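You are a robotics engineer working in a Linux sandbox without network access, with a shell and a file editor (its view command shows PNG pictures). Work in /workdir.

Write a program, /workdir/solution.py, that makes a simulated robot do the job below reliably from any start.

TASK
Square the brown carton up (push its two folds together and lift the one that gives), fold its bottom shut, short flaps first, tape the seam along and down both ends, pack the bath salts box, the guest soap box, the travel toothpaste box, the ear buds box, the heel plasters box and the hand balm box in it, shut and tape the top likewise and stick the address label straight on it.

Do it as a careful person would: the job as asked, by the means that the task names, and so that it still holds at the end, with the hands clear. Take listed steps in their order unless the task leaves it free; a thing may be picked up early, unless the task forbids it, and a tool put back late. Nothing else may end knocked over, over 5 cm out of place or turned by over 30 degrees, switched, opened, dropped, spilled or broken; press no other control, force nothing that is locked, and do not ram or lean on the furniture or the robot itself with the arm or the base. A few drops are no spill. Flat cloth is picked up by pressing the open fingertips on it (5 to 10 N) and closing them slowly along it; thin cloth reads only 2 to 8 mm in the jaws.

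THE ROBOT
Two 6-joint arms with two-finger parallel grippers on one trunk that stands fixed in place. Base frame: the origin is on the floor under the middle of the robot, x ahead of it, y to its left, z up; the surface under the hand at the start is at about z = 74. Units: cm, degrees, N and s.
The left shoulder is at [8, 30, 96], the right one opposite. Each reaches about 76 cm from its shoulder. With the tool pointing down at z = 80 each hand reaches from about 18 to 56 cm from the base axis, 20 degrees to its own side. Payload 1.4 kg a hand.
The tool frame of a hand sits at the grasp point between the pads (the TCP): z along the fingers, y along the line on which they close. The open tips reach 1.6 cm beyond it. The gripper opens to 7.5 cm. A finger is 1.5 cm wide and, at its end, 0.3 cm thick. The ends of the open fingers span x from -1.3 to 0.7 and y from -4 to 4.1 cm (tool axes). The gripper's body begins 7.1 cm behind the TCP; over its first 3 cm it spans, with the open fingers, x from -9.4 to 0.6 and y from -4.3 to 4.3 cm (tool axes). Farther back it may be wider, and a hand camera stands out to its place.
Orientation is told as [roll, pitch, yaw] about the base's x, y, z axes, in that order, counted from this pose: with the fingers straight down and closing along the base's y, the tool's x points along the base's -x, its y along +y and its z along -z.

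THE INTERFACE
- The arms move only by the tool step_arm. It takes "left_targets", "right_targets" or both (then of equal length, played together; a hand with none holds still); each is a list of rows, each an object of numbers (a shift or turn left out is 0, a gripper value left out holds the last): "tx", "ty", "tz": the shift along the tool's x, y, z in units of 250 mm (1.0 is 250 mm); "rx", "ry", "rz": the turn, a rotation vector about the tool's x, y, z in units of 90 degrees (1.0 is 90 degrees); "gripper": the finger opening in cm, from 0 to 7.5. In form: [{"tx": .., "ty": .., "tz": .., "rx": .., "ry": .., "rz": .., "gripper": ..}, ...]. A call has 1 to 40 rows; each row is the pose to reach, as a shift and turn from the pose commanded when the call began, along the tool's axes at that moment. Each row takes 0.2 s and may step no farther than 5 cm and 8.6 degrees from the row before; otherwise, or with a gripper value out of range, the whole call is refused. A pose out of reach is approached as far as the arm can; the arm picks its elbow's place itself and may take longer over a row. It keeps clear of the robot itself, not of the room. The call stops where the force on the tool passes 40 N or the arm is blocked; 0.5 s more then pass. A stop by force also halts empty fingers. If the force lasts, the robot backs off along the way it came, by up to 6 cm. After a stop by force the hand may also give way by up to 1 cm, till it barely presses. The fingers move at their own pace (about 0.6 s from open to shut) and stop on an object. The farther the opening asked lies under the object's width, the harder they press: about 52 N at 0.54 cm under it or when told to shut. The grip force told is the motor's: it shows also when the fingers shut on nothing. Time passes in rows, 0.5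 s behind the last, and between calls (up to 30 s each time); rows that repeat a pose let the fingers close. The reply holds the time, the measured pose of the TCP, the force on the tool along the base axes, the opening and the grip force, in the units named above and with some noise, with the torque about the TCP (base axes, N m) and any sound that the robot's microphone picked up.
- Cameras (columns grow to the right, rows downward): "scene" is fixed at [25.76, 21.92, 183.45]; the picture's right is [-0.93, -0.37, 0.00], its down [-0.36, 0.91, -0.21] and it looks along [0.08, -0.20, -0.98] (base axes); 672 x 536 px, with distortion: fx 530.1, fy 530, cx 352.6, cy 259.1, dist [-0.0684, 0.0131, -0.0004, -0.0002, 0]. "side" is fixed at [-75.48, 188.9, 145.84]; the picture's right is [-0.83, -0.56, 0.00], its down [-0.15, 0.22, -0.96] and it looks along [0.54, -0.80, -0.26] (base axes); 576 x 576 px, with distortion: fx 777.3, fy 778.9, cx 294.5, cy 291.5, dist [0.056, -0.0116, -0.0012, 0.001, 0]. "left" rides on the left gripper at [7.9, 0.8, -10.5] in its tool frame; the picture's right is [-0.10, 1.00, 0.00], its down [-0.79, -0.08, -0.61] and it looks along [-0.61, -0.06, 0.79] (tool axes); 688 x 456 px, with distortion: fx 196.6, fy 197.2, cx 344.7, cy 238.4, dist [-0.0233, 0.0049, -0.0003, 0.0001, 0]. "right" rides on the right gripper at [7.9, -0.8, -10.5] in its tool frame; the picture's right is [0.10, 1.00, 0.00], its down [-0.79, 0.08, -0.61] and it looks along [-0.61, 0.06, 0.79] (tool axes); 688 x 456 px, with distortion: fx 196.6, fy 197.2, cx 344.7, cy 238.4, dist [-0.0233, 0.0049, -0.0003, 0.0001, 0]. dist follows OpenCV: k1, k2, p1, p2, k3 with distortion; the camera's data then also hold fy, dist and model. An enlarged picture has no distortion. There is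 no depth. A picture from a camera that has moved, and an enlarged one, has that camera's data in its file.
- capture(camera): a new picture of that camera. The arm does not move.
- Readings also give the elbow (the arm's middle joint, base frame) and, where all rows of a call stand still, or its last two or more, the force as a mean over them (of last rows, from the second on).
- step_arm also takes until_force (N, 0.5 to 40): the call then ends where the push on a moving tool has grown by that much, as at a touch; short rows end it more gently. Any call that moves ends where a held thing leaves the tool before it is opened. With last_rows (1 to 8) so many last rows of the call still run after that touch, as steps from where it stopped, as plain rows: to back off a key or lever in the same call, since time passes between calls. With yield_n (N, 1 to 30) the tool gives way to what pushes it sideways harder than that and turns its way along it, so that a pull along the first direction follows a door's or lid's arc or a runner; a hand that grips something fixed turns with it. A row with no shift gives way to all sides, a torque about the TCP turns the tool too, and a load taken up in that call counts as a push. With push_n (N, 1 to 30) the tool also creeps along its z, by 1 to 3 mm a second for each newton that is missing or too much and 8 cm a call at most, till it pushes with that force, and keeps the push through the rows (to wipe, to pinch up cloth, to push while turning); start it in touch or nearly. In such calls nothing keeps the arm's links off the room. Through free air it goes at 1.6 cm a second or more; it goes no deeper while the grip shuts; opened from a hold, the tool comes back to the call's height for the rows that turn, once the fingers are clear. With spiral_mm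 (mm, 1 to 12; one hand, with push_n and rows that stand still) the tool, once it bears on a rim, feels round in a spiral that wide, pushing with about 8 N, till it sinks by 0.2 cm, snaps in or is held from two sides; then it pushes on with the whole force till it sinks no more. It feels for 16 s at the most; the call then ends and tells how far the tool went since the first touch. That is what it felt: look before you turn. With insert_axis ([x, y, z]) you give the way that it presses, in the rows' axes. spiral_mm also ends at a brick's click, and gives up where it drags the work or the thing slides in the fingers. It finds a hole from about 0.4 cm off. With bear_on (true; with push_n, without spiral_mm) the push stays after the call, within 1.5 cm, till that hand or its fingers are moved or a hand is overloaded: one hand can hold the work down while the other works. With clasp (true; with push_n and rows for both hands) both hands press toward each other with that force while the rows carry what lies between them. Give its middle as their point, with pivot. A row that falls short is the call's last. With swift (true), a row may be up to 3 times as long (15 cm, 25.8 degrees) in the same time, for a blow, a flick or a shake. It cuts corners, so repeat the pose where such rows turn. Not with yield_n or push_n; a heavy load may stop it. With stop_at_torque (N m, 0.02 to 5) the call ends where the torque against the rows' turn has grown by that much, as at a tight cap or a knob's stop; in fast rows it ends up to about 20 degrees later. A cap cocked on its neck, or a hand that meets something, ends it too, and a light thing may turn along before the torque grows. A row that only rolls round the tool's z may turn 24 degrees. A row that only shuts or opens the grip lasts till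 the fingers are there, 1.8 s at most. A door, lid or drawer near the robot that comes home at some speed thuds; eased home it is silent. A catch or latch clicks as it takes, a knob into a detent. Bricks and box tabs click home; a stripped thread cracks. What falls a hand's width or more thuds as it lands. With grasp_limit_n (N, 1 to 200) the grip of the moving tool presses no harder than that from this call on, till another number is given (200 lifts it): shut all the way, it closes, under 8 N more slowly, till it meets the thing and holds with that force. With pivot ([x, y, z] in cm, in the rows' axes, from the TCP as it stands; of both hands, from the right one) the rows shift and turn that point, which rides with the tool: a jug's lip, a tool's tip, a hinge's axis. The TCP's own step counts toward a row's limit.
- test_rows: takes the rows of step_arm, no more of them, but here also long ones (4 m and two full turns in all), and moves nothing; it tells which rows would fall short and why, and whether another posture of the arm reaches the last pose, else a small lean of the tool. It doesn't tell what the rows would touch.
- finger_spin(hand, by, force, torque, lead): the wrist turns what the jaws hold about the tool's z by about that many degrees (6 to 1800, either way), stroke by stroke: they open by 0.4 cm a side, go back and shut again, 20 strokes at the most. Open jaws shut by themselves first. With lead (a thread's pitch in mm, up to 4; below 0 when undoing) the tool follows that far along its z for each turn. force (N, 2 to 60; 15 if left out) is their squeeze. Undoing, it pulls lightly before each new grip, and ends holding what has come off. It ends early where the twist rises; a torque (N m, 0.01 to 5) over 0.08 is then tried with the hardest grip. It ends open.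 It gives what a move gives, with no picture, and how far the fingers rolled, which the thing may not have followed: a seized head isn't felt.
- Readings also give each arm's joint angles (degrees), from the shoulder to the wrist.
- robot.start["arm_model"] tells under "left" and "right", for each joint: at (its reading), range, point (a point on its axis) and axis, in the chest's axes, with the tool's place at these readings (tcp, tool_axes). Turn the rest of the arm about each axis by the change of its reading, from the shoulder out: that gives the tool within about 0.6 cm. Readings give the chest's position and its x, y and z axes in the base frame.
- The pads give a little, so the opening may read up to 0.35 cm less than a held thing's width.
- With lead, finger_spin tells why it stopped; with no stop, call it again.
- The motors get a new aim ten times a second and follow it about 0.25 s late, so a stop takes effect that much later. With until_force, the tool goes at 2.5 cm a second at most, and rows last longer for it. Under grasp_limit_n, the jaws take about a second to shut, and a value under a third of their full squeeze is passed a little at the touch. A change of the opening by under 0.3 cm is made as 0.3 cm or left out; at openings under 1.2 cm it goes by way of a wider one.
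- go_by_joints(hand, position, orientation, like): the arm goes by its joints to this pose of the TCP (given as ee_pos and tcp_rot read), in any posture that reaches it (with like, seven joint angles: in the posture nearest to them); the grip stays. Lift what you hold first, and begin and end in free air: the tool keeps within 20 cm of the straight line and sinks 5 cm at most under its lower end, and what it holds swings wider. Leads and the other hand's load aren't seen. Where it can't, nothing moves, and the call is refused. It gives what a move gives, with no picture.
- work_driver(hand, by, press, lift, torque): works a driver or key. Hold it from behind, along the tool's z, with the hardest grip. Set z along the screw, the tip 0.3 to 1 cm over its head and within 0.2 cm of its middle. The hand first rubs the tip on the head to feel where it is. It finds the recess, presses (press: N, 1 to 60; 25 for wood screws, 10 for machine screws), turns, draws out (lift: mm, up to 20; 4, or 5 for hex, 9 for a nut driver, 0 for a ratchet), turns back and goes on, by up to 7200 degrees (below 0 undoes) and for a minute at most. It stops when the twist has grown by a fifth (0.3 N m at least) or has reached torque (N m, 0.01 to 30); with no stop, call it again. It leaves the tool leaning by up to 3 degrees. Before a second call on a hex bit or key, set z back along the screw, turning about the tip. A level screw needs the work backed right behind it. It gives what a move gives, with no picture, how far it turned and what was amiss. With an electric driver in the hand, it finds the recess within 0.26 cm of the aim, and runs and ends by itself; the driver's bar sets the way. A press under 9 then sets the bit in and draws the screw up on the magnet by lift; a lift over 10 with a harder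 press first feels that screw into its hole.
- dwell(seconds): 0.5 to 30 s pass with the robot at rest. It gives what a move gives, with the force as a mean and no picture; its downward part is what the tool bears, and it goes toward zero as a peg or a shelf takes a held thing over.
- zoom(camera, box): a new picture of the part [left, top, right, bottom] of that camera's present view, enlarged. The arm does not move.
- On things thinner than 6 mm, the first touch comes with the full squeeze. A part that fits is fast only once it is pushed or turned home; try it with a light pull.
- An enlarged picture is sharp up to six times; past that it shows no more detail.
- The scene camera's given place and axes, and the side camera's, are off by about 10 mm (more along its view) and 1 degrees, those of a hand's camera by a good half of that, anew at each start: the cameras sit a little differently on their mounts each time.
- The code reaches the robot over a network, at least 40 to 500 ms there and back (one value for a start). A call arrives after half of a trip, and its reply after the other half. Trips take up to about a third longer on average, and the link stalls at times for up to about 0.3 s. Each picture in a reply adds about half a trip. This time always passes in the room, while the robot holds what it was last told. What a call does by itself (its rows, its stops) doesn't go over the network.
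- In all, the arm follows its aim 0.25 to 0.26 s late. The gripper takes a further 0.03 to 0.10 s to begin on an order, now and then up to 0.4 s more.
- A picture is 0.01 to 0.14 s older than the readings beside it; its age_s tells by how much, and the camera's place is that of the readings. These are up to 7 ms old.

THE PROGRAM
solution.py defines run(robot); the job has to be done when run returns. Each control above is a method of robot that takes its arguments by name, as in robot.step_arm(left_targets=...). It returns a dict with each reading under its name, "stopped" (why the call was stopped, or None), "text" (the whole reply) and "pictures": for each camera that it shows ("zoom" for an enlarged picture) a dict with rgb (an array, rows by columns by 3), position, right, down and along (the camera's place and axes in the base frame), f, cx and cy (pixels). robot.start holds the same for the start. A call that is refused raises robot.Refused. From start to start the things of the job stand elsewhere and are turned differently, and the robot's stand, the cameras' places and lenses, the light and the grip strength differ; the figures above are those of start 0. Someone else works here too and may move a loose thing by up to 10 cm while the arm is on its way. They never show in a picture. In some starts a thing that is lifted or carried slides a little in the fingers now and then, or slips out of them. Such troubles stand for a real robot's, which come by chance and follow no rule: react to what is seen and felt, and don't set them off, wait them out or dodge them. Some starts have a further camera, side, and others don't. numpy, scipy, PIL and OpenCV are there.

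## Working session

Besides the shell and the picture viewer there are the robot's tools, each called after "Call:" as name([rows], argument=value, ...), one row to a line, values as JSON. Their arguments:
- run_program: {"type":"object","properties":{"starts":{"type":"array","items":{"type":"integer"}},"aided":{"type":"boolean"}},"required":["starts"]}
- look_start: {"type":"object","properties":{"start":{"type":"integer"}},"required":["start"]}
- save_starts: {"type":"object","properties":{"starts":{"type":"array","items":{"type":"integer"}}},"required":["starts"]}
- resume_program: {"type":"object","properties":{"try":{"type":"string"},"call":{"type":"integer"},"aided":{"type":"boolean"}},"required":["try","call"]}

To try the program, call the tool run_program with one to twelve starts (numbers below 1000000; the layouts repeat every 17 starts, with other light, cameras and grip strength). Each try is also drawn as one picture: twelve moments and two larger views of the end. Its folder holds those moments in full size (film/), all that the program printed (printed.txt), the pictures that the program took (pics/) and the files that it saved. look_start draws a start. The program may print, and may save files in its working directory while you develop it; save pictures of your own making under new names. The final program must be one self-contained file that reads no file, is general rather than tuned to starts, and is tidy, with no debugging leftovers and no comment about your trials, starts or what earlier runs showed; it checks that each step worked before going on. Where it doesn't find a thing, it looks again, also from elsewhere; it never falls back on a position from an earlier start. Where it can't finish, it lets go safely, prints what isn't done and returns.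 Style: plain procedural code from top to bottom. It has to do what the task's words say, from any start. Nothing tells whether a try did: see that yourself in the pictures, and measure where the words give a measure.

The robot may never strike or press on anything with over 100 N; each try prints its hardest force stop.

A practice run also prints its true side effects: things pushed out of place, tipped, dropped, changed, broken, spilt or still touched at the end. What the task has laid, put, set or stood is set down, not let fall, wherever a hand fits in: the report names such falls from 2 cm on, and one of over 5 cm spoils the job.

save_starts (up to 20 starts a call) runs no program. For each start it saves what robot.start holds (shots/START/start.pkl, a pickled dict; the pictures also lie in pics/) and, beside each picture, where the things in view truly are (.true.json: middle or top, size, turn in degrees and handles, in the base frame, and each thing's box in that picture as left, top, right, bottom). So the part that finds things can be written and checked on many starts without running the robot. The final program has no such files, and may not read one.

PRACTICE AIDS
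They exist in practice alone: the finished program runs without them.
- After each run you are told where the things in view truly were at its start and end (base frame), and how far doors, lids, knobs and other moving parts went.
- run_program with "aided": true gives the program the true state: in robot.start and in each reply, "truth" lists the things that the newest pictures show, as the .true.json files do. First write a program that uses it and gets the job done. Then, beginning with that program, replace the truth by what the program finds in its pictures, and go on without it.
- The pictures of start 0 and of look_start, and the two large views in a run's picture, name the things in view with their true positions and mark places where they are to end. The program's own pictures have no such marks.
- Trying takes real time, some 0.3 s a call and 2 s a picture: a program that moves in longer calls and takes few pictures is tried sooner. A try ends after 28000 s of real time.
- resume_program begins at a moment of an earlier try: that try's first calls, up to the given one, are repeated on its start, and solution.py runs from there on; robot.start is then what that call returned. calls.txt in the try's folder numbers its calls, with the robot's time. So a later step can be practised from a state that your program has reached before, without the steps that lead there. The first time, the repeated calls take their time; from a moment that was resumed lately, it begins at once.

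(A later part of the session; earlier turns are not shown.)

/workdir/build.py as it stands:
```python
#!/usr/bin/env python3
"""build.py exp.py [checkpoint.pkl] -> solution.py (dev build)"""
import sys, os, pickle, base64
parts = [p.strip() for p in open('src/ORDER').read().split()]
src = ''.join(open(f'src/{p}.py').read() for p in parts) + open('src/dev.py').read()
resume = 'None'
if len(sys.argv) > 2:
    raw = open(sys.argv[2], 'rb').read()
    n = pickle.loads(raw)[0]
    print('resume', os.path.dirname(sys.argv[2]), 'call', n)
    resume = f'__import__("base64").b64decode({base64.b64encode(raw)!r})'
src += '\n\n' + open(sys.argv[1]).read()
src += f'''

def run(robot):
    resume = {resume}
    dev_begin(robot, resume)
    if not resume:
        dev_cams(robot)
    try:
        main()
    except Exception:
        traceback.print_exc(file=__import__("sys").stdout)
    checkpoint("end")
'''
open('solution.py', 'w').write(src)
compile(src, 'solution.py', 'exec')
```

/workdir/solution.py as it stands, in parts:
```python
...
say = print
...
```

```bash
cd /workdir && cat src/motion.py src/plan.py
```

```text
# ---------------------------------------------------------------- moving the arms

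class State:
    """What the program knows: the robot, its last readings and what has been measured."""


S = State()


class Trouble(Exception):
    """A step did not work."""


def require(condition, complaint):
    if not condition:
        raise Trouble(complaint)


def begin(robot):
    S.robot = robot
    S.now = robot.start
    S.flaw = {hand: np.zeros(18) for hand in HANDS}
    S.sent = {hand: read_pose(hand) for hand in HANDS}
    S.lead = {hand: np.zeros(6) for hand in HANDS}
    S.unsure, S.packed, S.awkward = set(), set(), set()
    S.goal, S.load, S.held, S.grip, S.carried, S.pose, S.blocks, S.flaps = ({} for _ in range(8))
    S.shear, S.sounds, S.home, S.seen = 2.0, [], None, None


def other(hand):
    return HANDS[hand == "left"]


def read_pose(hand):
    return np.array(S.now[hand + "_ee_pos"], float), rpy(*S.now[hand + "_tcp_rot"])


def sag(q):
    """How far the arm's weight bends the joints beyond their readings."""
    upper, fore, last = np.radians(np.moveaxis(np.cumsum(q[..., 1:4], -1), -1, 0))
    swing = np.radians(q[..., 4])
    return vec(0, 0.49 * np.sin(upper) + 0.37 * np.sin(fore - 0.24), 0, 0.64 * np.sin(last), 0.47 * np.cos(last) * np.sin(swing), 0)


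def true_base(hand, flaw):
    """A flaw holds six joint offsets, the camera mount's shift and turn, and the arm base's; the base's told place
    makes up for most of what the offsets would shift a hand that points down."""
    return arm_base(hand) + flaw[12:15] + 0.43 * (flaw[2] + flaw[3]) * X, from_rotvec(np.radians(flaw[15:18] - 0.9 * Y))


def pose_at(hand, q, flaw=None):
    """Where the tool truly is at these joint readings."""
    flaw = S.flaw[hand] if flaw is None else flaw
    (p, R), (base, tilt) = forward(hand, q + sag(q) + flaw[:6]), true_base(hand, flaw)
    return base + (p - arm_base(hand)) @ tilt.T, tilt @ R


def joints_at(hand, pose):
    """The joint readings that put the tool truly at this pose."""
    base, tilt = true_base(hand, S.flaw[hand])
    q = inverse(hand, arm_base(hand) + (pose[0] - base) @ tilt, tilt.T @ pose[1]) - S.flaw[hand][:6]
    return q - sag(q)


def wrench(push, lever):
    return np.r_[push, np.cross(lever, push) / 100]


def placed(point, R, offset, push=np.zeros(3)):
    """The pose that puts a point riding with the tool at a place, where it exerts a force."""
    return point - R @ offset, R, wrench(push, R @ offset)


def joints_to_send(hand, pose):
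    """The joint angles to ask for a true pose; its third part, if any, is a force and torque to exert there."""
    q = joints_at(hand, pose)
    effort = pose[2] if len(pose) > 2 else np.zeros(6)
    if hand in S.load:
        weight, centre = S.load[hand]
        effort = effort + wrench(weight * Z, pose[1] @ centre)
    return q + np.degrees(jacobian(hand, q) @ effort / JOINT_STIFFNESS)


def joint_slack(q):
    """Degrees left before the nearest joint's end; below zero where a pose is out of reach."""
    return np.minimum(q - JOINT_LOW, JOINT_HIGH - q).min(-1)


def slack(hand, pose):
    return joint_slack(joints_at(hand, pose))


def where(hand):
    return pose_at(hand, inverse(hand, *read_pose(hand)))


def aimed(hand):
    return S.goal.get(hand) or pose_at(hand, inverse(hand, *S.sent[hand]))


def falls_short(hand):
    return aimed(hand)[0] - where(hand)[0]


def gap(hand):
    return S.now[hand + "_finger_gap"]


def between(a, b, t):
    """The pose a fraction t of the way from pose a to pose b."""
    push = sum(share * pose[2] for share, pose in ((1 - t, a), (t, b)) if len(pose) > 2)
    return a[0] + t * (b[0] - a[0]), a[1] @ from_rotvec(t * rotvec(a[1].T @ b[1])), push + np.zeros(6)


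def rows_between(pairs, step, swing):
    """How many rows it takes to get from the first to the second pose of all these pairs."""
    count = max(max(norm(b[0] - a[0]) / step, angle_between(a[1], b[1]) / swing) for a, b in pairs)
    return max(1, math.ceil(count - 1e-6))


def as_row(origin, pose):
    shift = origin[1].T @ (pose[0] - origin[0]) / 25.0
    spin = rotvec(origin[1].T @ pose[1]) / (math.pi / 2)
    return dict(zip(("tx", "ty", "tz", "rx", "ry", "rz"), map(float, (*shift, *spin))))


def move(left=None, right=None, step=2.0, swing=6.0, grip=None, hold=0, **options):
    """Lead the hands through lists of true poses.

    Each joint's aim runs ahead by what its friction would hold it back."""
    paths = {hand: path for hand, path in (("left", left), ("right", right)) if path}
    require(paths and all(slack(hand, pose) > -4 for hand, path in paths.items() for pose in path), "a place is out of reach")
    last = {hand: aimed(hand) for hand in paths}
    joints = {hand: joints_to_send(hand, last[hand]) for hand in paths}
    rows = []
    for k in range(max(len(path) for path in paths.values())):
        goal = {hand: path[min(k, len(path) - 1)] for hand, path in paths.items()}
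        count = rows_between([(forward(h, joints[h]), forward(h, joints_to_send(h, goal[h]))) for h in paths], step, swing)
        for i in range(count):
            rows.append({})
            for hand in paths:
                q = joints_to_send(hand, between(last[hand], goal[hand], (i + 1) / count))
                S.lead[hand] = np.clip(S.lead[hand] + 2 * (q - joints[hand]), -JOINT_LAG, JOINT_LAG)
                joints[hand], rows[-1][hand] = q, forward(hand, q + S.lead[hand])
        last = goal
    S.goal.update(last)
    play(rows + rows[-1:] * hold, grip, **options)


def play(rows, grip=None, **options):
    """Send rows of poses, as the motors read them, in as few calls as they allow."""
    hands, queue, S.sounds = list(rows[0]), [], []
    for before, row in zip([S.sent] + rows, rows):
        count = rows_between([(before[hand], row[hand]) for hand in hands], 4.8, 8.3)
        queue += [{hand: between(before[hand], row[hand], (i + 1) / count)[:2] for hand in hands} for i in range(count)]
    while queue:
        part = list(itertools.takewhile(lambda row: all(angle_between(S.sent[h][1], row[h][1]) < 150 for h in hands), queue[:40]))
        queue = queue[len(part):]
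        call = {hand + "_targets": [as_row(S.sent[hand], row[hand]) for row in part] for hand in hands}
        for hand, opening in (grip or {}).items():
            call[hand + "_targets"][0]["gripper"] = float(opening)
        S.now = S.robot.step_arm(**call, **options)
        S.sounds += re.findall(r"\w+", S.now.get("heard") or "")
        misses = [float(cm) + float(degrees) / 4 for cm, degrees in re.findall(r"short by ([\d.]+) cm and ([\d.]+) deg", S.now["text"])]
        if misses:
            S.unsure.update(hands)
        if S.now["stopped"] or max(misses, default=0) > 2.5:
            for hand in hands:
                way = [S.sent[hand]] + [row[hand] for row in part]
                S.sent[hand] = read_pose(hand) if "the measured one" in S.now["text"] else nearest_on(way, read_pose(hand))
                S.goal.pop(hand, None)
                S.unsure.add(hand)
            raise Trouble("a move was stopped")
        S.sent.update(part[-1])


def reset_aim(hand):
    """After a stop it is not known just where the motors aim; in free air, tell them anew."""
    p, R = S.sent[hand]
    angles = Rotation.from_matrix(R @ TOOL_DOWN).as_euler("xyz", degrees=True)
    try:
        S.now = S.robot.go_by_joints(hand=hand, position=list(map(float, p)), orientation=list(map(float, angles)))
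        S.unsure.discard(hand)
    except S.robot.Refused:
        pass


def nearest_on(path, pose):
    """The pose on a path that lies nearest to the given one."""
    options = [between(a, b, t)[:2] for a, b in zip(path, path[1:]) for t in np.linspace(0, 1, 11)]
    return min(options, key=lambda o: norm(o[0] - pose[0]) + 0.1 * angle_between(o[1], pose[1]))


def fingers(rows=4, **openings):
    """Open or shut the fingers; their jolt at a touch can stop the call, and then they are told once more."""
    options = {key: openings.pop(key) for key in list(openings) if key not in HANDS}
    try:
        play([{hand: S.sent[hand] for hand in openings}] * rows, openings, **options)
    except Trouble:
        play([{hand: S.sent[hand] for hand in openings}] * rows, openings, **options)


def rest(seconds=0.5):
    S.now = S.robot.dwell(seconds=seconds)


def settle(tolerance=0.15, **goals):
    """Make up for what the soft joints fall short of these poses, in free air."""
    for _ in range(3):
        paths = {}
        for hand, goal in goals.items():
            p, R = where(hand)
            if norm(goal[0] - p) > tolerance or angle_between(goal[1], R) > 6 * tolerance:
                sent = aimed(hand)
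                paths[hand] = [(sent[0] + 0.7 * (goal[0] - p), from_rotvec(0.7 * rotvec(goal[1] @ R.T)) @ sent[1])]
        if not paths:
            return
        move(**paths)


# ---------------------------------------------------------------- planning

PARK = {hand: (vec(15, 58 * SIDE[hand], 100), aim(70 * SIDE[hand], 30)) for hand in HANDS}
WATCH = np.array([40.0, 10, 112, 70, 47, -87])
JOINT_SWEEP = np.array([1.0, 1.0, 0.8, 0.45, 0.35, 0.25])


def orientations():
    """Tool axes spread evenly over all that do not point upward."""
    rings = [(heading, lean) for lean in range(0, 85, 12)
             for heading in np.linspace(0, 360, 1 + int(30 * cos_sin(lean)[1]), endpoint=False)]
    return np.array([aim(heading, lean, heading + np.arange(0, 360, 15.0)) for heading, lean in rings]).reshape(-1, 3, 3)


ORIENTATIONS = orientations()


def room(*without):
    """The blocks of everything that stands about, but for the things named."""
    return [TABLE_TOP, STAND, MAST] + [one for name, blocks in S.blocks.items() if name not in without for one in blocks]


def riding(hand, opening=None):
    """The balls of a hand and of what it carries, in its own frame."""
    return np.vstack([hand_balls(gap(hand) if opening is None else opening), S.carried.get(hand, np.zeros((0, 4)))])


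def arm_now(hand):
    return body_balls(hand, where(hand), riding(hand))


def margin(hand, pose, local, blocks, neighbour=None):
    """How much room poses leave: to the joints' ends (a cm for six degrees), to blocks and to other balls."""
    result = np.array(slack(hand, pose) / 6)
    fine = result > 0
    if fine.any():
        balls = body_balls(hand, [np.broadcast_to(pose[0], fine.shape + (3,))[fine],
                                  np.broadcast_to(pose[1], fine.shape + (3, 3))[fine]], local)
        free = clearance(balls, blocks)
        if neighbour is not None:
            free = np.minimum(free, apart(balls, neighbour) - 1.0)
        result[fine] = np.minimum(result[fine], free)
    return np.where(fine, result, result - 5)


def smoothest(hand, stages):
    """From options (poses and their margins) for each stage of a move, the series that has room and turns least."""
    cost, last, trail = None, None, []
    for poses, margins in stages:
        own = np.maximum(2.0 - margins, 0) ** 2 + 20 * np.maximum(0.3 - margins, 0)
        kept = np.argsort(own)[:1500]
        q = joints_at(hand, pick(poses, kept))[:, 3:] / 30
        before = None
        if last is None:
            cost = own[kept]
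        else:
            way = (q * q).sum(1)[:, None] + (last * last).sum(1) - 2 * q @ last.T
            total = cost + way + way ** 2
            before = total.argmin(1)
            cost = total.min(1) + own[kept]
        trail.append((kept, before))
        last = q
    k, chosen = cost.argmin(), []
    for kept, before in reversed(trail):
        chosen.insert(0, kept[k])
        k = None if before is None else before[k]
    return [pick(poses, k) for (poses, _), k in zip(stages, chosen)], min(m[k] for (_, m), k in zip(stages, chosen))


def route(a, b, clear):
    """Joint angles that lead from a to b through free air: two trees of ways grow till they meet."""
    def span(p, q):
        return abs((q - p) * JOINT_SWEEP).sum(-1)

    def steps(p, q, size=2.5):
        return np.linspace(p, q, 2 + int(span(p, q) / size))[1:]

    def grow(tree, q):
        way = tree[np.argmin(span(np.array([way[-1] for way in tree]), q))]
        line = steps(way[-1], q)
        free = np.argmin(np.r_[clear(line), False])
        if free:
            tree.append(way + [line[-1 if free == len(line) else free * 2 // 3]])
        return free == len(line)

    def shortened(way):
        points, corners = [q for pair in zip(way, way[1:]) for q in steps(*pair, 12.0)], way[:1]
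        while points:
            k = next((k for k in range(len(points) - 1, 0, -1) if clear(steps(corners[-1], points[k])).all()), 0)
            corners, points = corners + [points[k]], points[k + 1:]
        return corners

    rng, trees = np.random.default_rng(0), [[[a]], [[b]]]
    for k in range(500):
        own, opposite = trees[k % 2], trees[1 - k % 2]
        if grow(own, opposite[-1][-1]):
            return shortened(shortened(trees[1][-1] + trees[0][-1][-2::-1])[::-1])[1:]
        samples = own[rng.integers(len(own))][-1] + rng.normal(0, rng.choice((4, 10, 22)), (12, 6)) / np.sqrt(JOINT_SWEEP)
        samples = np.clip(samples, JOINT_LOW + 4, JOINT_HIGH - 4)
        for q in samples[clear(samples)][:2]:
            grow(own, q)
    return []


def go(hand, pose, without=()):
    """Go to a pose by the joints, keeping clear of the room and of the other arm."""
    require(slack(hand, pose) > -2, "a place is out of reach")
    blocks, local = room(*without), riding(hand)
    neighbour = arm_now(other(hand))
    ends = np.array([joints_at(hand, aimed(hand)), joints_at(hand, pose)])

    def distance(q):
        poses = pose_at(hand, q)
        balls = body_balls(hand, poses, local)
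        return np.where(slack(hand, poses) > -3, np.minimum(clearance(balls, blocks), apart(balls, neighbour) - 1.0), -99)

    def clear(q):
        near_ends = at_ends + 0.15 * abs((q[:, None] - ends) * JOINT_SWEEP).sum(-1)
        return distance(q) >= np.minimum(wanted, near_ends.min(1))

    at_ends = distance(ends) - 0.3
    for wanted in (2.0, 1.3, 0.7, 0.1):
        corners = [ends[0]] + route(*ends, clear)
        if corners[1:]:
            break
    require(corners[1:], "the arm finds no free way")
    path = [pose_at(hand, q) for a, b in zip(corners, corners[1:]) for q in np.linspace(a, b, 2 + int(abs(b - a).max() / 4))[1:]]
    move(**{hand: path[:-1] + [pose]}, step=4.0, swing=7.5)
    if hand in S.unsure:
        reset_aim(hand)


def park(*hands):
    for hand in hands:
        go(hand, PARK[hand])


def posture(hand, q):
    """A hand's pose at joint angles that are told for the left arm."""
    return forward(hand, q * np.where(np.isin(range(6), (0, 4, 5)), SIDE[hand], 1))


def stand_by(*hands):
    """Wait beside the work, with the hand's camera on it."""
    for hand in hands:
        go(hand, posture(hand, WATCH))


def lift(by, *hands, step=2.0):
    move(**{hand: [shifted(aimed(hand)[:2], by)] for hand in hands}, step=step)


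def backed_off(pose, by=4.5):
    return pose[0] - by * pose[1][..., 2], pose[1]


def way_out(hand, pose, local, blocks, way, far_enough):
    """Poses that take a hand out of a tight place, each where it has most room."""
    rng, path = np.random.default_rng(0), [pose[:2]]
    shifts, spins = np.cross(rng.normal(0, 0.45, (300, 3)), way), rng.normal(0, 0.055, (300, 3))
    while not far_enough(path[-1]) and len(path) < 30:
        options = path[-1][0] + 1.2 * way + shifts, from_rotvec(spins) @ path[-1][1]
        margins = margin(hand, options, local, blocks, arm_now(other(hand)))
        path.append(pick(options, np.argmax(np.minimum(margins, 2.5) - 0.1 * norm(shifts) - norm(spins))))
    return path


def draw_back(hand):
    """Take a hand away from whatever it may touch."""
    start, local, blocks = where(hand), riding(hand), room()

    def free(pose):
        return norm(pose[0] - start[0]) > 3 and clearance(moved(local, pose), blocks) > 2.5

    paths = [way_out(hand, start, local, blocks, unit(up * Z - start[1][:, 2]), free)[:14] for up in (0.1, 1.0, 10.0)]
    best = max(paths, key=lambda path: sum(min(margin(hand, pose, local, blocks), 2.0) - 2.2 for pose in path))
    move(**{hand: list(itertools.takewhile(lambda pose: slack(hand, pose) > -3, best))}, step=1.2)


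def first_good(options, judge, enough=1.5):
    """The first option whose margin is enough, or else the one with the best."""
    judged = []
    for option in options:
        judged.append((judge(option), option))
        if judged[-1][0] >= enough:
            break
    dbg('first_good', len(judged), max(one[0] for one in judged))
    return max(judged, key=lambda one: one[0])[1]
```

```bash
cd /workdir && sed -n '994,1008p' runs/117_start36/calls.txt | cut -c1-420; sed -n '446,456p' runs/117_start36/calls.txt | cut -c1-420; ls runs/117_start36 | head -50 | tr '\n' ' '
```

```text
994 2277.0 s zoom
995 2277.2 s zoom
996 2279.5 s step_arm
997 2281.5 s step_arm
998 2282.7 s step_arm
999 2284.6 s step_arm
1000 2286.1 s dwell
1001 2287.7 s step_arm
1002 2288.5 s step_arm
1003 2291.5 s step_arm
1004 2292.3 s go_by_joints
1005 2292.4 s zoom
1006 2292.5 s zoom
1007 2292.7 s zoom
1008 2293.0 s capture
446 1059.9 s zoom
447 1062.2 s step_arm
448 1064.0 s step_arm
449 1065.2 s step_arm
450 1067.0 s step_arm
451 1068.5 s dwell
452 1070.1 s step_arm
453 1070.9 s step_arm
454 1073.1 s step_arm
455 1073.9 s go_by_joints
456 1074.0 s zoom
calls.txt ck_01.pkl ck_02.pkl ck_03.pkl ck_04.pkl ck_05.pkl ck_06.pkl ck_07.pkl ck_08.pkl ck_09.pkl ck_10.pkl ck_11.pkl ck_12.pkl ck_13.pkl ck_14.pkl ck_15.pkl ck_16.pkl ck_17.pkl ck_18.pkl ck_end.pkl film film.png log.txt pics printed.txt rec_0133_relocate.pkl rec_0137_relocate.pkl rec_0149_relocate.pkl rec_0152_relocate.pkl rec_0167_relocate.pkl rec_0169_relocate.pkl rec_0185_relocate.pkl rec_0188_relocate.pkl rec_0205_relocate.pkl rec_0208_relocate.pkl rec_0214_relocate.pkl rec_0219_track.pkl rec_0225_relocate.pkl rec_0240_relocate.pkl rec_0244_track.pkl rec_0253_track.pkl rec_0271_track.pkl rec_0280_track.pkl rec_0292_track.pkl rec_0298_track.pkl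 rec_0308_track.pkl rec_0315_track.pkl rec_0326_track.pkl rec_0333_track.pkl rec_0364_track.pkl 
```

```bash
cd /workdir && sed -n 1,130p src/dev.py
```

```text
# ---------------------------------------------------------------- DEV harness
import pickle, os, traceback, time
from PIL import Image
np.set_printoptions(precision=2, suppress=True, linewidth=200, legacy="1.25")
cs = cos_sin


class Counter:
    def __init__(self, robot, n=0):
        self._r = robot; self.n = n; self.start = robot.start; self.Refused = robot.Refused
        self.truth = {}; self.union = {}
        self._t(robot.start)

    def _t(self, r):
        if r.get("truth"):
            self.truth = {k: t for k, t in self.truth.items() if "now" not in t}
        for t in r.get("truth") or []:
            self.truth[t["name"]] = self.union[t["name"]] = t

    def __getattr__(self, name):
        f = getattr(self._r, name)
        def call(**k):
            try:
                r = f(**k)
            finally:
                self.n += 1
            self._t(r)
            for key in r:
                if "sound" in key or "heard" in key: print(f"  [call {self.n} {key}: {r[key]}]")
            if r.get("stopped"):
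                print(f"  [call {self.n} {name}: {r['stopped'][:70]} F {r.get('left_ft_force')} {r.get('right_ft_force')}]")
            for l in r.get("text", "").split("\n"):
                if name != "test_rows" and any(w in l for w in ("short", "clear of", "reach")): print(f"  [call {self.n} text: {l[:250]}]")
            return r
        return call


def checkpoint(name):
    d = {k: v for k, v in S.__dict__.items() if k != "robot"}
    d["now"] = {k: v for k, v in S.now.items() if k not in ("pictures", "truth")}
    d.pop("debug", None)
    if "wide" in d: d["wide"] = {k: dict(p, rgb=np.zeros(p["rgb"].shape[:2] + (0,), np.uint8)) for k, p in S.wide.items()}
    pickle.dump((S.robot.n, d), open(f"ck_{name}.pkl", "wb"))
    print(f"== checkpoint {name} at call {S.robot.n} t={S.now['clock']}")


def dev_begin(robot, resume=None):
    if resume:
        n, d = pickle.loads(resume)
        S.__dict__.update(d)
        S.robot = Counter(robot, n)
        for k in ('carried', 'pose', 'blocks', 'flaps', 'held', 'grip'): S.__dict__.setdefault(k, {})
        S.sounds = []; S.__dict__.setdefault('unsure', set()); S.__dict__.setdefault('packed', set()); S.__dict__.setdefault('awkward', set())
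        S.__dict__.setdefault('lead', {h: np.zeros(6) for h in HANDS})
        S.load = {h: l for h, l in S.__dict__.get('load', {}).items() if l[0]}
    else:
        begin(Counter(robot)); S.flaps = {}


def show(tag="", hands=HANDS):
    for h in hands:
        p, R = where(h); a = aimed(h)
        print(f"{S.robot.n} {tag} {h[0]} tip={(p + R @ TIP).round(1)} lag={(a[0] - p).round(1)} F={force(h).round(0)} gap={gap(h)}".replace("  ", " "))


def project_dev(pic, P):
    A = np.array([pic["right"], pic["down"], pic["along"]])
    c = (np.atleast_2d(P) - pic["position"]) @ A.T
    x = c[:, :2] / c[:, 2:]
    if "dist" in pic:
        r2 = (x ** 2).sum(1, keepdims=True)
        x = x * (1 + pic["dist"][0] * r2 + pic["dist"][1] * r2 ** 2)
    return x * pic["f"] + [pic["cx"], pic["cy"]]


def snap(name, centre=None, size=40, cams=("scene", "side")):
    """Save enlarged pictures round a point."""
    ims = []
    for cam in cams:
        if cam in ("left", "right"):
            ims.append(S.robot.capture(camera=cam)["pictures"][cam]["rgb"]); continue
        if cam not in S.cams:
            continue
        c = S.cams[cam]
        u = project_dev(c, centre)[0]
        w = size / np.linalg.norm(np.array(centre) - c["position"]) * c["f"] / 2
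        H, W = c["shape"]
        u = np.clip(u, [w, w * 0.8], [W - w, H - w * 0.8])
        box = [int(max(0, u[0] - w)), int(max(0, u[1] - w * 0.8)), int(min(W, u[0] + w)), int(min(H, u[1] + w * 0.8))]
        ims.append(S.robot.zoom(camera=cam, box=box)["pictures"]["zoom"]["rgb"])
    ims = [cv2.resize(i, (int(i.shape[1] * 480 / i.shape[0]), 480), interpolation=cv2.INTER_AREA) for i in ims]
    Image.fromarray(np.hstack(ims)).save(f"s_{name}.png")


def dev_cams(robot):
    S.cams = {k: dict({a: b for a, b in p.items() if a != "rgb"}, shape=p["rgb"].shape[:2]) for k, p in robot.start["pictures"].items() if k in ("scene", "side")}


def close_up(name, hand, point, size):
    """Enlarged hand camera picture round a point."""
    c = S.robot.capture(camera=hand)["pictures"][hand]
    u = project_dev(c, point)[0]
    w = size / np.linalg.norm(np.array(point) - c["position"]) * c["f"] / 2
    H, W = c["rgb"].shape[:2]
    box = [int(max(0, u[0] - w)), int(max(0, u[1] - w * 0.75)), int(min(W, u[0] + w)), int(min(H, u[1] + w * 0.75))]
    try:
        z = S.robot.zoom(camera=hand, box=box)["pictures"]["zoom"]
    except Exception as e:
        print("zoom failed", box, e); z = c
    Image.fromarray(z["rgb"]).save(f"s_{name}.png")
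    return z


def theta(T):
    for k, t in T.items():
        if k.endswith("left wall") or k.endswith("right wall"): return t["now"]
        if k.endswith("back wall"): return round(180 - t["now"], 1)


def desc(hand, P):
    z = P[1][:, 2]
    return f"(hd {heading_of(z):.0f} lean {np.degrees(np.arccos(-z[2])):.0f} q {joints_at(hand, P)[3:].round(0)})"


def peek(name, hand, eye, target, size):
    """dev: hand camera close-up from a place"""
    cam = vec(7.9, 0.8 * SIDE[hand], -10.5)
    R = ORIENTATIONS[ORIENTATIONS @ unit(vec(0.05, 0, 1)) @ unit(target - eye) > 0.96]
```

```bash
cd /workdir && sed -n '280,290p' runs/117_start36/log.txt | cut -c1-300;  sed -n '98,105p' runs/117_start36/log.txt | cut -c1-300; grep -h "\[call" runs/117_start*/log.txt | grep -v "heard: \(rip\|snap\)\]" | sed -E 's/[0-9]+(\.[0-9]+)?/N/g' | sort | uniq -c | sort -rn | head -20 | cut -c1-260
```

```text
949 TRACK true [48.8 -8.2 79.2] hd -29 up [-0.  0.  1.] th 88 fb=90 ft=-1 lt=80 rt=87 | prior (-0.1,-0.2,-0.0) hd -0.5 sh 0  | seen (-0.1,-0.1,-0.0) hd -0.3 sh 0  0.93
964 back th=87.6 bt=53 fb=90 ft=1 lt=86 rt=89 [52.3, -1.3, 79.2] -29.0 90
984 TRACK true [48.8 -8.2 79.2] hd -29 up [ 0. -0.  1.] th 88 bb=90 bt=52 lt=88 rt=89 | prior (-0.0,-0.1,0.0) hd -0.2 sh -0 lt-10 | seen (-0.1,-0.2,0.0) hd -0.4 sh 0 lt-10 0.87
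DONE fold the long top flaps cpu 6 == checkpoint 18 at call 984 t=2267.4
989 TRACK true [48.8 -8.2 79.2] hd -29 up [ 0. -0.  1.] th 88 bb=90 bt=52 lt=88 rt=89 | prior (-0.1,-0.2,0.0) hd -0.4 sh 0 lt-10 | seen (-0.1,-0.2,0.0) hd -0.5 sh 0 lt-10 0.87
991 SEEN gun -0.4,-0.1,-1 moved 0.3
995 SEEN gun -0.3,-0.3,1 moved 0.2
  [call 999 step_arm: stopped in row 6 (right hand): the held thing left the tool; the comma F [0.9, 0.7, -0.9] [2.1, -1.4, -0.9]]
999 TROUBLE Trouble('a move was stopped') @ tape_seam:2331 > go:682 > move:322 > play:348  th=88.0 bt=52 rb=90 rt=89 [52.3, -1.4, 79.2] -29.0 90
Trouble: a move was stopped
1007 TRACK true [48.8 -8.2 79.2] hd -29 up [ 0. -0.  1.] th 88 bb=90 bt=52 lt=88 rt=89 | prior (-0.1,-0.2,0.0) hd -0.5 sh 0 lt-10 | seen (-0.1,-0.2,0.0) hd -0.4 sh -0 lt-10 0.88
435 TRACK true [49.6 -7.8 86.6] hd -27 up [-0.  0. -1.] th 87 fb=53 ft=2 lb=93 rb=91 | prior (-0.0,0.5,-0.0) hd 0.1 sh -0  | seen (-0.1,-0.2,-0.0) hd -0.3 sh 1  0.84
DONE fold the long bottom flaps cpu 3 == checkpoint 08 at call 435 t=1051.1
440 TRACK true [49.6 -7.8 86.6] hd -27 up [-0.  0. -1.] th 87 fb=53 ft=2 lb=93 rb=91 | prior (-0.1,-0.2,-0.0) hd -0.3 sh 1  | seen (-0.1,-0.2,-0.0) hd -0.3 sh 1  0.87
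442 SEEN gun -0.3,-0.2,-1 moved 0.2
446 SEEN gun -0.2,-0.3,1 moved 0.1
  [call 450 step_arm: stopped in row 6 (right hand): the held thing left the tool; the comma F [1.8, 1.8, -0.9] [-0.2, 0.8, -2.5]]
450 TROUBLE Trouble('a move was stopped') @ tape_seam:2331 > go:682 > move:322 > play:348  th=87.4 bb=31 ft=2 lb=93 [45.8, -14.5, 86.6] -27.0 90
Trouble: a move was stopped
     46   [call N heard: rip, rip]
     17   [call N heard: rip, rip, rip, rip, rip]
      8   [call N heard: rip, snap, rip]
      2   [call N text: right hand out of reach, approached as far as the arm can: row N (row N: the arm would meet the robot's body; short by N cm and N degrees)]
      2   [call N text: right hand out of reach, approached as far as the arm can: row N (row N: the arm would meet the other arm; short by N cm and N degrees)]
      2   [call N text: right hand out of reach, approached as far as the arm can: row N (row N: the arm can't take that pose from this posture; short by N cm and N degrees)]
      2   [call N text: left hand out of reach, approached as far as the arm can: row N (row N: the arm would meet the robot's body; short by N cm and N degrees)]
      2   [call N heard: snap, rip, snap]
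      2   [call N heard: snap, rip, snap, rip, snap, rip, snap, rip]
      1   [call N text: right hand out of reach, approached as far as the arm can: row N (row N: joint N, N at its end (N is at the shoulder); short by N cm and N degrees)]
      1   [call N text: left hand out of reach, approached as far as the arm can: row N (row N: the arm would meet the other arm; short by N cm and N degrees)]
      1   [call N step_arm: stopped in row N (right hand): the held thing left the tool; the comma F [N, N, -N] [N, -N, -N]]
      1   [call N step_arm: stopped in row N (right hand): the held thing left the tool; the comma F [N, N, -N] [-N, N, -N]]
      1   [call N step_arm: stopped in row N (right hand): the held thing left the tool; the comma F [N, N, -N] [-N, -N, -N]]
      1   [call N step_arm: stopped in row N (right hand): the held thing left the tool; the comma F [N, -N, N] [-N, -N, N]]
      1   [call N step_arm: stopped in row N (right hand): the held thing left the tool; the comma F [-N, -N, N] [-N, -N, N]]
      1   [call N step_arm: stopped in row N (left hand): the held thing left the tool; the comman F [-N, N, -N] [N, -N, -N]]
      1   [call N step_arm: stopped in row N (left hand): the force on the tool passed its limit a F [N, -N, -N] [N, -N, N]]
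      1   [call N step_arm: stopped in row N (left hand): the force on the tool passed its limit a F [N, -N, -N] [-N, -N, N]]
      1   [call N step_arm: stopped in row N (left hand): the force on the tool passed its limit a F [-N, N, N] [N, -N, -N]]
```

```bash
cd /workdir && cp solution.py tmp/solution_117.py && cat > exp/nop.py <<'E'
def main():
    say('ok')
E
python3 build.py exp/nop.py
```

```text
(no output)
```

Call:
resume_program(try="runs/117_start36", call=1, aided=true)

```text
start 36: the program ran to its end; ended at 2 s after 0 calls; force stops 0; side effects: none; picture: runs/118_start36/film.png
truly, at the start (base frame, cm): brown carton middle [49.2, -9.2, 74.2], turned -91.0 degrees; bath salts box middle [39.9, 29.5, 76.0], turned -13.0 degrees; brown carton inside top [44.8, -9.1, 81.8], turned -91.0 degrees; guest soap box middle [36.9, 13.5, 75.5], turned 115.0 degrees; travel toothpaste box middle [67.2, 0.0, 75.4], turned -96.0 degrees; ear buds box middle [66.8, -37.4, 75.9], turned 73.0 degrees; heel plasters box middle [55.6, 15.0, 75.2], turned -94.0 degrees; hand balm box middle [42.9, -38.8, 76.0], turned 71.0 degrees; address label middle [64.7, 18.4, 81.5], turned -80.0 degrees; brown carton back bottom flap middle [40.1, -24.0, 75.1], turned to 0.0 degrees (shut 90.0, open 0.0); brown carton right bottom flap middle [40.5, -27.6, 74.4], turned to -0.0 degrees (shut 90.0, open 0.0); brown carton front bottom flap middle [40.3, -9.1, 74.2], turned to 0.0 degrees (shut 90.0, open 0.0); brown carton back wall middle [49.0, -24.2, 75.1], turned to 178.0 degrees (shut 90.0, open 0.0); brown carton right wall middle [49.0, -27.7, 74.4], turned to 2.0 degrees (shut 90.0, open 0.0); brown carton left bottom flap middle [40.8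, -5.6, 74.8], turned to 0.0 degrees (shut 90.0, open 0.0); brown carton left wall middle [49.3, -5.7, 74.8], turned to 2.0 degrees (shut 90.0, open 0.0)
truly, at the end (base frame, cm): brown carton middle [49.2, -9.2, 74.2], turned -91.0 degrees; bath salts box middle [39.9, 29.5, 76.0], turned -13.0 degrees; brown carton inside top [44.8, -9.1, 81.8], turned -91.0 degrees; guest soap box middle [36.9, 13.5, 75.5], turned 115.0 degrees; travel toothpaste box middle [67.2, 0.0, 75.4], turned -96.0 degrees; ear buds box middle [66.8, -37.4, 75.9], turned 73.0 degrees; heel plasters box middle [55.6, 15.0, 75.2], turned -94.0 degrees; hand balm box middle [42.9, -38.8, 76.0], turned 71.0 degrees; address label middle [64.7, 18.4, 81.5], turned -80.0 degrees; brown carton back bottom flap middle [40.1, -24.0, 75.1], turned to 0.0 degrees (shut 90.0, open 0.0); brown carton right bottom flap middle [40.5, -27.6, 74.4], turned to -0.0 degrees (shut 90.0, open 0.0); brown carton front bottom flap middle [40.3, -9.1, 74.2], turned to 0.0 degrees (shut 90.0, open 0.0); brown carton back wall middle [49.0, -24.2, 75.1], turned to 178.0 degrees (shut 90.0, open 0.0); brown carton right wall middle [49.0, -27.7, 74.4], turned to 2.0 degrees (shut 90.0, open 0.0); brown carton left bottom flap middle [40.8, -5.6, 74.8], turned to 0.0 degrees (shut 90.0, open 0.0); brown carton left wall middle [49.3, -5.7, 74.8], turned to 2.0 degrees (shut 90.0, open 0.0)
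truly, parts that move: brown carton back bottom flap turns from 90 (shut) to 0 (open) degrees: 0 at the start, 0 to 0 on the way, 0 at the end; brown carton right bottom flap turns from 90 (shut) to 0 (open) degrees: -0 at the start, -0 to -0 on the way, -0 at the end; brown carton front bottom flap turns from 90 (shut) to 0 (open) degrees: 0 at the start, 0 to 0 on the way, 0 at the end; brown carton back wall turns from 90 (shut) to 0 (open) degrees: 178 at the start, 178 to 178 on the way, 178 at the end; brown carton right wall turns from 90 (shut) to 0 (open) degrees: 2 at the start, 2 to 2 on the way, 2 at the end; brown carton left bottom flap turns from 90 (shut) to 0 (open) degrees: 0 at the start, 0 to 0 on the way, 0 at the end; brown carton left wall turns from 90 (shut) to 0 (open) degrees: 2 at the start, 2 to 2 on the way, 2 at the end
ok
```

```bash
cd /workdir && awk '$1>=470 && $1<=568 || /call (4[7-9]|5[0-6])[0-9] /' runs/117_start55/log.txt | cut -c1-230 | head -70
```

```text
474 in hand fit 65.7
474 INHAND gun prior [-0.3 -0.6  0.3] seen [-0.  -0.2 -0.2] turned 8.9
476 TRACK true [49.6 -7.7 86.6] hd -27 up [-0.  0. -1.] th 87 bb=33 fb=53 lb=93 rb=91 | prior (0.1,0.0,-0.0) hd -0.2 sh 0  | seen (0.1,0.0,-0.0) hd -0.0 sh -0  0.79
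483 press roller [-12.1   0.6  -5.4] b=8 C [45.6, -14.8, 86.6] -27.0
485 press roller [-10.4   0.6  -5.9] b=5 C [44.3, -14.7, 86.6] -26.0
487 press roller [-9.9  0.5 -6. ] b=5 C [44.2, -14.7, 86.6] -26.0
489 above roller [-9.8 -0.   1.6] b=10 C [44.2, -14.7, 86.6] -26.0
490 landed roller [-10.3  -0.6   1.1] b=12 C [44.2, -14.7, 86.6] -26.0
  [call 491 heard: rip]
491 laid roller [-10.5   4.2  -7.1] b=8 C [44.2, -14.7, 86.6] -26.0 12
  [call 492 heard: rip]
492 above roller [-8.7 -0.1  1.3] b=10 C [44.2, -14.7, 86.6] -26.0
493 landed roller [-9.3 -0.7  0.9] b=12 C [44.2, -14.7, 86.6] -26.0
494 laid roller [-7.2  0.2 -0.6] b=10 C [44.3, -14.5, 86.6] -26.0 12
  [call 495 heard: snap]
495 laid roller [-0.7  0.3 -0.6] b=11 C [44.4, -14.3, 86.6] -26.0 12
500 laid roller [ 8.9  0.6 -0.5] b=30 C [44.5, -14.2, 86.6] -26.0 12
500 hold 3.4
506 laid roller [10.4  1.3 -3.6] b=59 C [47.0, -16.1, 86.6] -22.0 11
507 laid roller [10.3  1.1 -4.8] b=58 C [47.0, -16.1, 86.6] -22.0 12
508 cut roller [11.   0.1 -5.4] b=30 C [47.1, -15.7, 86.6] -22.0
509 cut roller [11.3 -0.1 -5.4] b=23 C [47.1, -15.7, 86.6] -22.0
510 cut roller [11.5 -0.5 -5.2] b=17 C [47.1, -15.7, 86.6] -22.0
533 TRACK true [ 57.9 -22.6  85.3] hd 17 up [-1.   -0.04 -0.  ] th 87 bb=53 fb=53 ft=1 lb=92 lt=1 | prior (-8.2,14.9,1.3) hd -43.9 sh -0 bb+37 fb+37 | seen (0.0,0.2,0.4) hd 91.0 sh -0 bb+37 fb+37 0.6
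534 brighter [0. 0. 0. 0. 0.] redder [0. 0. 0. 0. 0.]
534 TROUBLE Trouble('the tape does not cover the seam') @ tape_seam:2343 > require:191  th=87.4 bb=53 fb=53 ft=1 lb=92 lt=1 [50.6, -25.1, 85.3] 19.0 87
549 TRACK true [ 57.9 -22.6  85.3] hd 17 up [-1.   -0.04 -0.  ] th 87 bb=53 fb=53 ft=1 lb=92 lt=1 | prior (0.0,0.2,0.4) hd 91.0 sh -0 bb+37 fb+37 | seen (0.1,0.2,0.3) hd 92.0 sh 5 bb+37 fb+37 0.56
552 SEEN ear b -0.1,-0.1,1 moved 0.3
557 TRACK true [ 57.9 -22.6  85.3] hd 17 up [-1.   -0.04 -0.  ] th 87 bb=53 fb=53 ft=1 lb=92 lt=1 | prior (0.1,0.2,0.3) hd 92.0 sh 5 bb+37 fb+37 | seen (0.0,0.1,0.4) hd 91.1 sh -1  0.71
559 SEEN gun -0.1,0.2,-1 moved 1.1
563 SEEN gun -0.0,-0.0,1 moved 0.2
566 TROUBLE Trouble('a place is out of reach') @ tape_seam:2331 > go:661 > require:191  th=87.4 bb=53 fb=53 lb=92 rb=90 [50.6, -25.1, 85.3] 19.0 87
```

View /workdir/runs/117_start55/film.png

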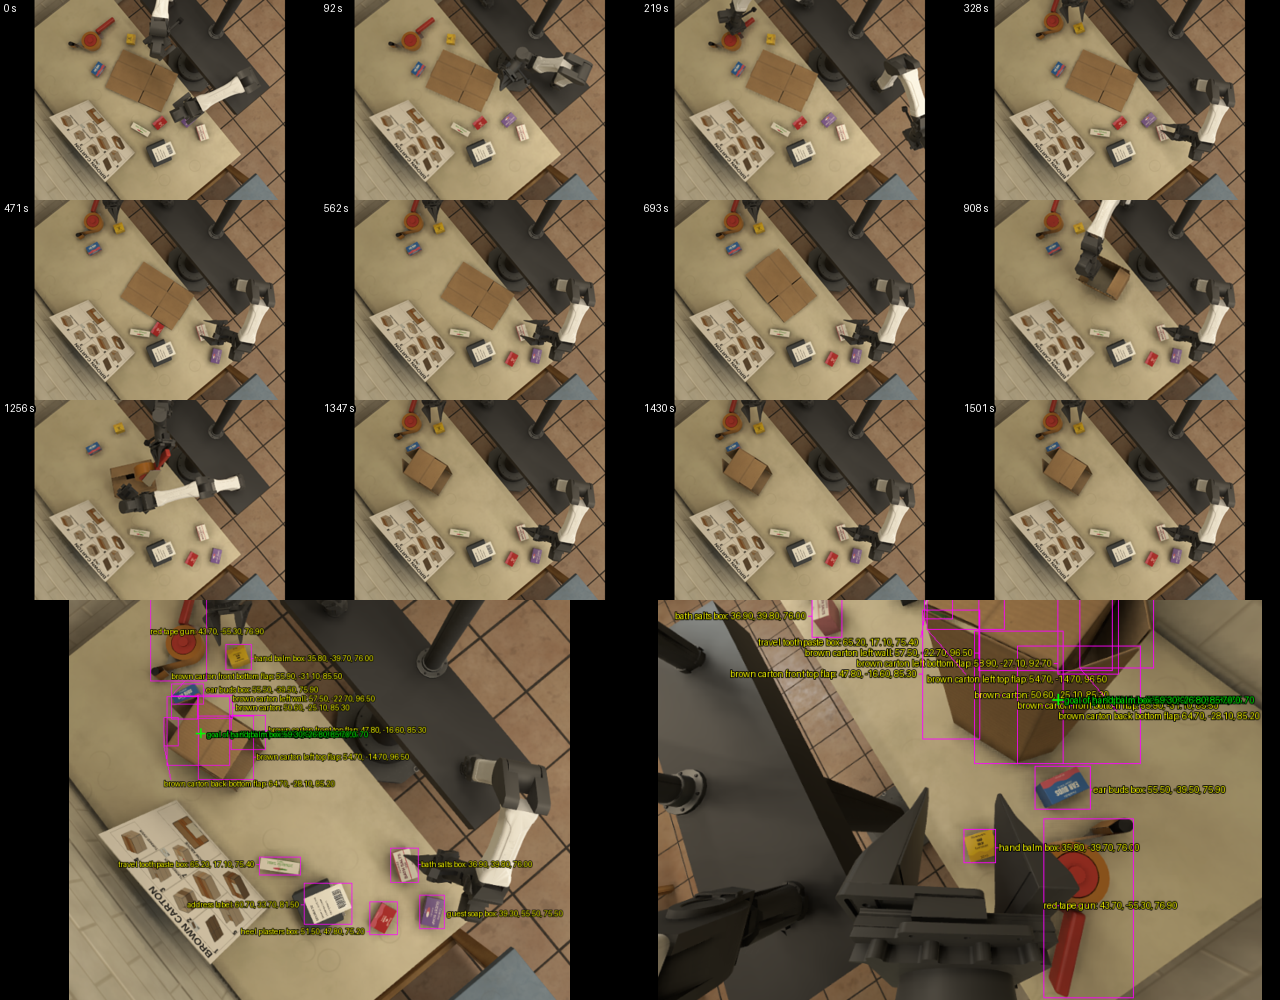

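```bash
cd /workdir && sed -n 130,320p src/dev.py | grep -A22 "def gt" ; ls runs/117_start55/pics | sed -n '1,3p'; ls runs/117_start55/film; grep -h "press roller\|INHAND gun" runs/117_start*/log.txt | cut -c1-120
```

```text
def gt(tag=''):
    """roller place in seam coordinates, by the readings"""
    t = seam_direction(); o = roller_spot(0, 0); B = np.array([t, np.cross(Z, t), Z])
    G = compose(where('right'), invert(S.grip['right']))
    beta = np.degrees(np.arctan2(-G[1][:, 0] @ t, -G[1][2, 0]))
    c = S.robot.truth.get('brown carton', {})
    return f"{tag} roller {(B @ (point_of(G, ROLLER) - o)).round(1)} b={beta:.0f} C {c.get('centre')} {c.get('yaw')}"


def contents(only=None):
    D = invert(deck()); out = []
    for n in [only] if only else BOX_SIZES:
        t = (S.robot.truth if only else S.robot.union).get(n)
        if t and norm(point_of(D, np.array(t['centre']))) < 14: out.append(f"{n[:5]} {(point_of(D, np.array(t['centre'])) - point_of(D, slot_pose(n)[0])).round(1)} {wrap(t['yaw'] - heading_of(slot_pose(n)[1][:, 0]), 180):.0f} {t.get('tilt')}")
    return 'in: ' + ' | '.join(out)


def trouble_text(e):
    return 'TROUBLE ' + repr(e) + ' @ ' + ' > '.join(f'{f.name}:{f.lineno}' for f in traceback.extract_tb(e.__traceback__)[1:]) + ' ' + fl()


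def keep(name, views):
    for v in views: Image.fromarray(np.clip(v.rgb - 8, 0, 255).astype(np.uint8)).save(f's_{S.robot.n:04d}_{name}.png')
000_left.json
000_left.png
000_right.json
00_0s.png
01_92s.png
02_219s.png
03_328s.png
04_471s.png
05_562s.png
06_693s.png
07_908s.png
08_1256s.png
09_1347s.png
10_1430s.png
11_1501s.png
404 INHAND gun prior [ 0.  -0.1  0.5] seen [-0.  -0.2  0.3] turned 1.6
413 press roller [-11.4   0.3  -5.1] b=8 C [45.8, -14.7, 86.6] -27.0
940 INHAND gun prior [ 0.  -0.2  0.5] seen [-0.1 -0.1  0.4] turned 1.4
949 press roller [-11.5   0.   -4.8] b=8 C [52.4, -1.1, 79.2] -27.0
480 INHAND gun prior [-0.3 -0.4  0.6] seen [-0.5 -0.6  0.3] turned 3.3
489 press roller [-11.4   0.2  -5. ] b=8 C [45.9, -14.4, 86.6] -27.0
424 INHAND gun prior [-0.3 -0.   0.4] seen [-0.4 -0.1  0.2] turned 1.9
433 press roller [-11.5   0.2  -5.1] b=8 C [45.8, -15.1, 86.6] -27.0
877 INHAND gun prior [-0.1  0.1  0.4] seen [-0.2 -0.1  0.2] turned 2.0
886 press roller [-11.6   0.1  -4.8] b=8 C [52.5, -1.5, 79.2] -28.0
526 INHAND gun prior [-0.1  0.   0.4] seen [-0.4 -0.3  0.5] turned 2.6
535 press roller [-11.7   0.3  -5.1] b=8 C [45.6, -15.4, 86.6] -27.0
496 INHAND gun prior [-0.3  0.1  0.6] seen [-0.2 -0.3  0.3] turned 1.6
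505 press roller [-11.7   0.3  -4.9] b=8 C [43.7, -20.4, 86.6] -28.0
994 INHAND gun prior [-0.2  0.   0.5] seen [-0.1 -0.4  0.3] turned 1.4
1003 press roller [-11.7   0.2  -4.8] b=8 C [51.0, -6.2, 79.2] -32.0
329 INHAND gun prior [-0.2  0.1  0.6] seen [-0.3  0.2  0.4] turned 1.3
338 press roller [-11.5   0.1  -4.9] b=8 C [46.0, -15.0, 86.6] -26.0
794 INHAND gun prior [-0.2  0.1  0.5] seen [-0.2  0.   0.3] turned 2.1
803 press roller [-11.6  -0.   -4.9] b=9 C [52.4, -1.8, 79.2] -26.0
474 INHAND gun prior [-0.3 -0.6  0.3] seen [-0.  -0.2 -0.2] turned 8.9
483 press roller [-12.1   0.6  -5.4] b=8 C [45.6, -14.8, 86.6] -27.0
485 press roller [-10.4   0.6  -5.9] b=5 C [44.3, -14.7, 86.6] -26.0
487 press roller [-9.9  0.5 -6. ] b=5 C [44.2, -14.7, 86.6] -26.0
434 INHAND gun prior [-0.2 -0.2  0.6] seen [-0.2 -0.2  0.4] turned 2.2
443 press roller [-11.8   0.4  -5. ] b=8 C [46.1, -15.1, 86.6] -27.0
897 INHAND gun prior [-0.   0.   0.5] seen [-0.2 -0.1  0.4] turned 1.9
906 press roller [-12.    0.3  -5. ] b=9 C [52.4, -1.5, 79.2] -28.0
406 INHAND gun prior [-0.5  0.4  0.7] seen [-0.5  0.1  0.4] turned 1.0
415 press roller [-11.5   0.2  -5. ] b=8 C [46.2, -14.7, 86.6] -26.0
829 INHAND gun prior [-0.5  0.2  0.8] seen [-0.3  0.1  0.4] turned 1.5
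838 press roller [-11.6   0.2  -5. ] b=8 C [52.4, -1.4, 79.2] -27.0
378 INHAND gun prior [-0.4 -0.3  0.5] seen [-0.2 -0.1  0.3] turned 0.7
387 press roller [-11.8   0.4  -5.1] b=8 C [44.2, -14.1, 86.7] -27.0
835 INHAND gun prior [-0.2 -0.1  0.5] seen [-0.1 -0.2  0.4] turned 0.6
844 press roller [-11.8   0.2  -4.9] b=8 C [50.9, -0.8, 79.2] -28.0
428 INHAND gun prior [-0.2 -0.5  0.4] seen [-0.1 -0.4  0.3] turned 3.1
437 press roller [-11.5   0.3  -5.2] b=8 C [45.2, -15.3, 86.6] -27.0
951 INHAND gun prior [-0.1 -0.5  0.3] seen [-0.2 -0.6  0.3] turned 4.3
960 press roller [-11.6   0.1  -4.9] b=8 C [51.8, -1.9, 79.2] -29.0
```

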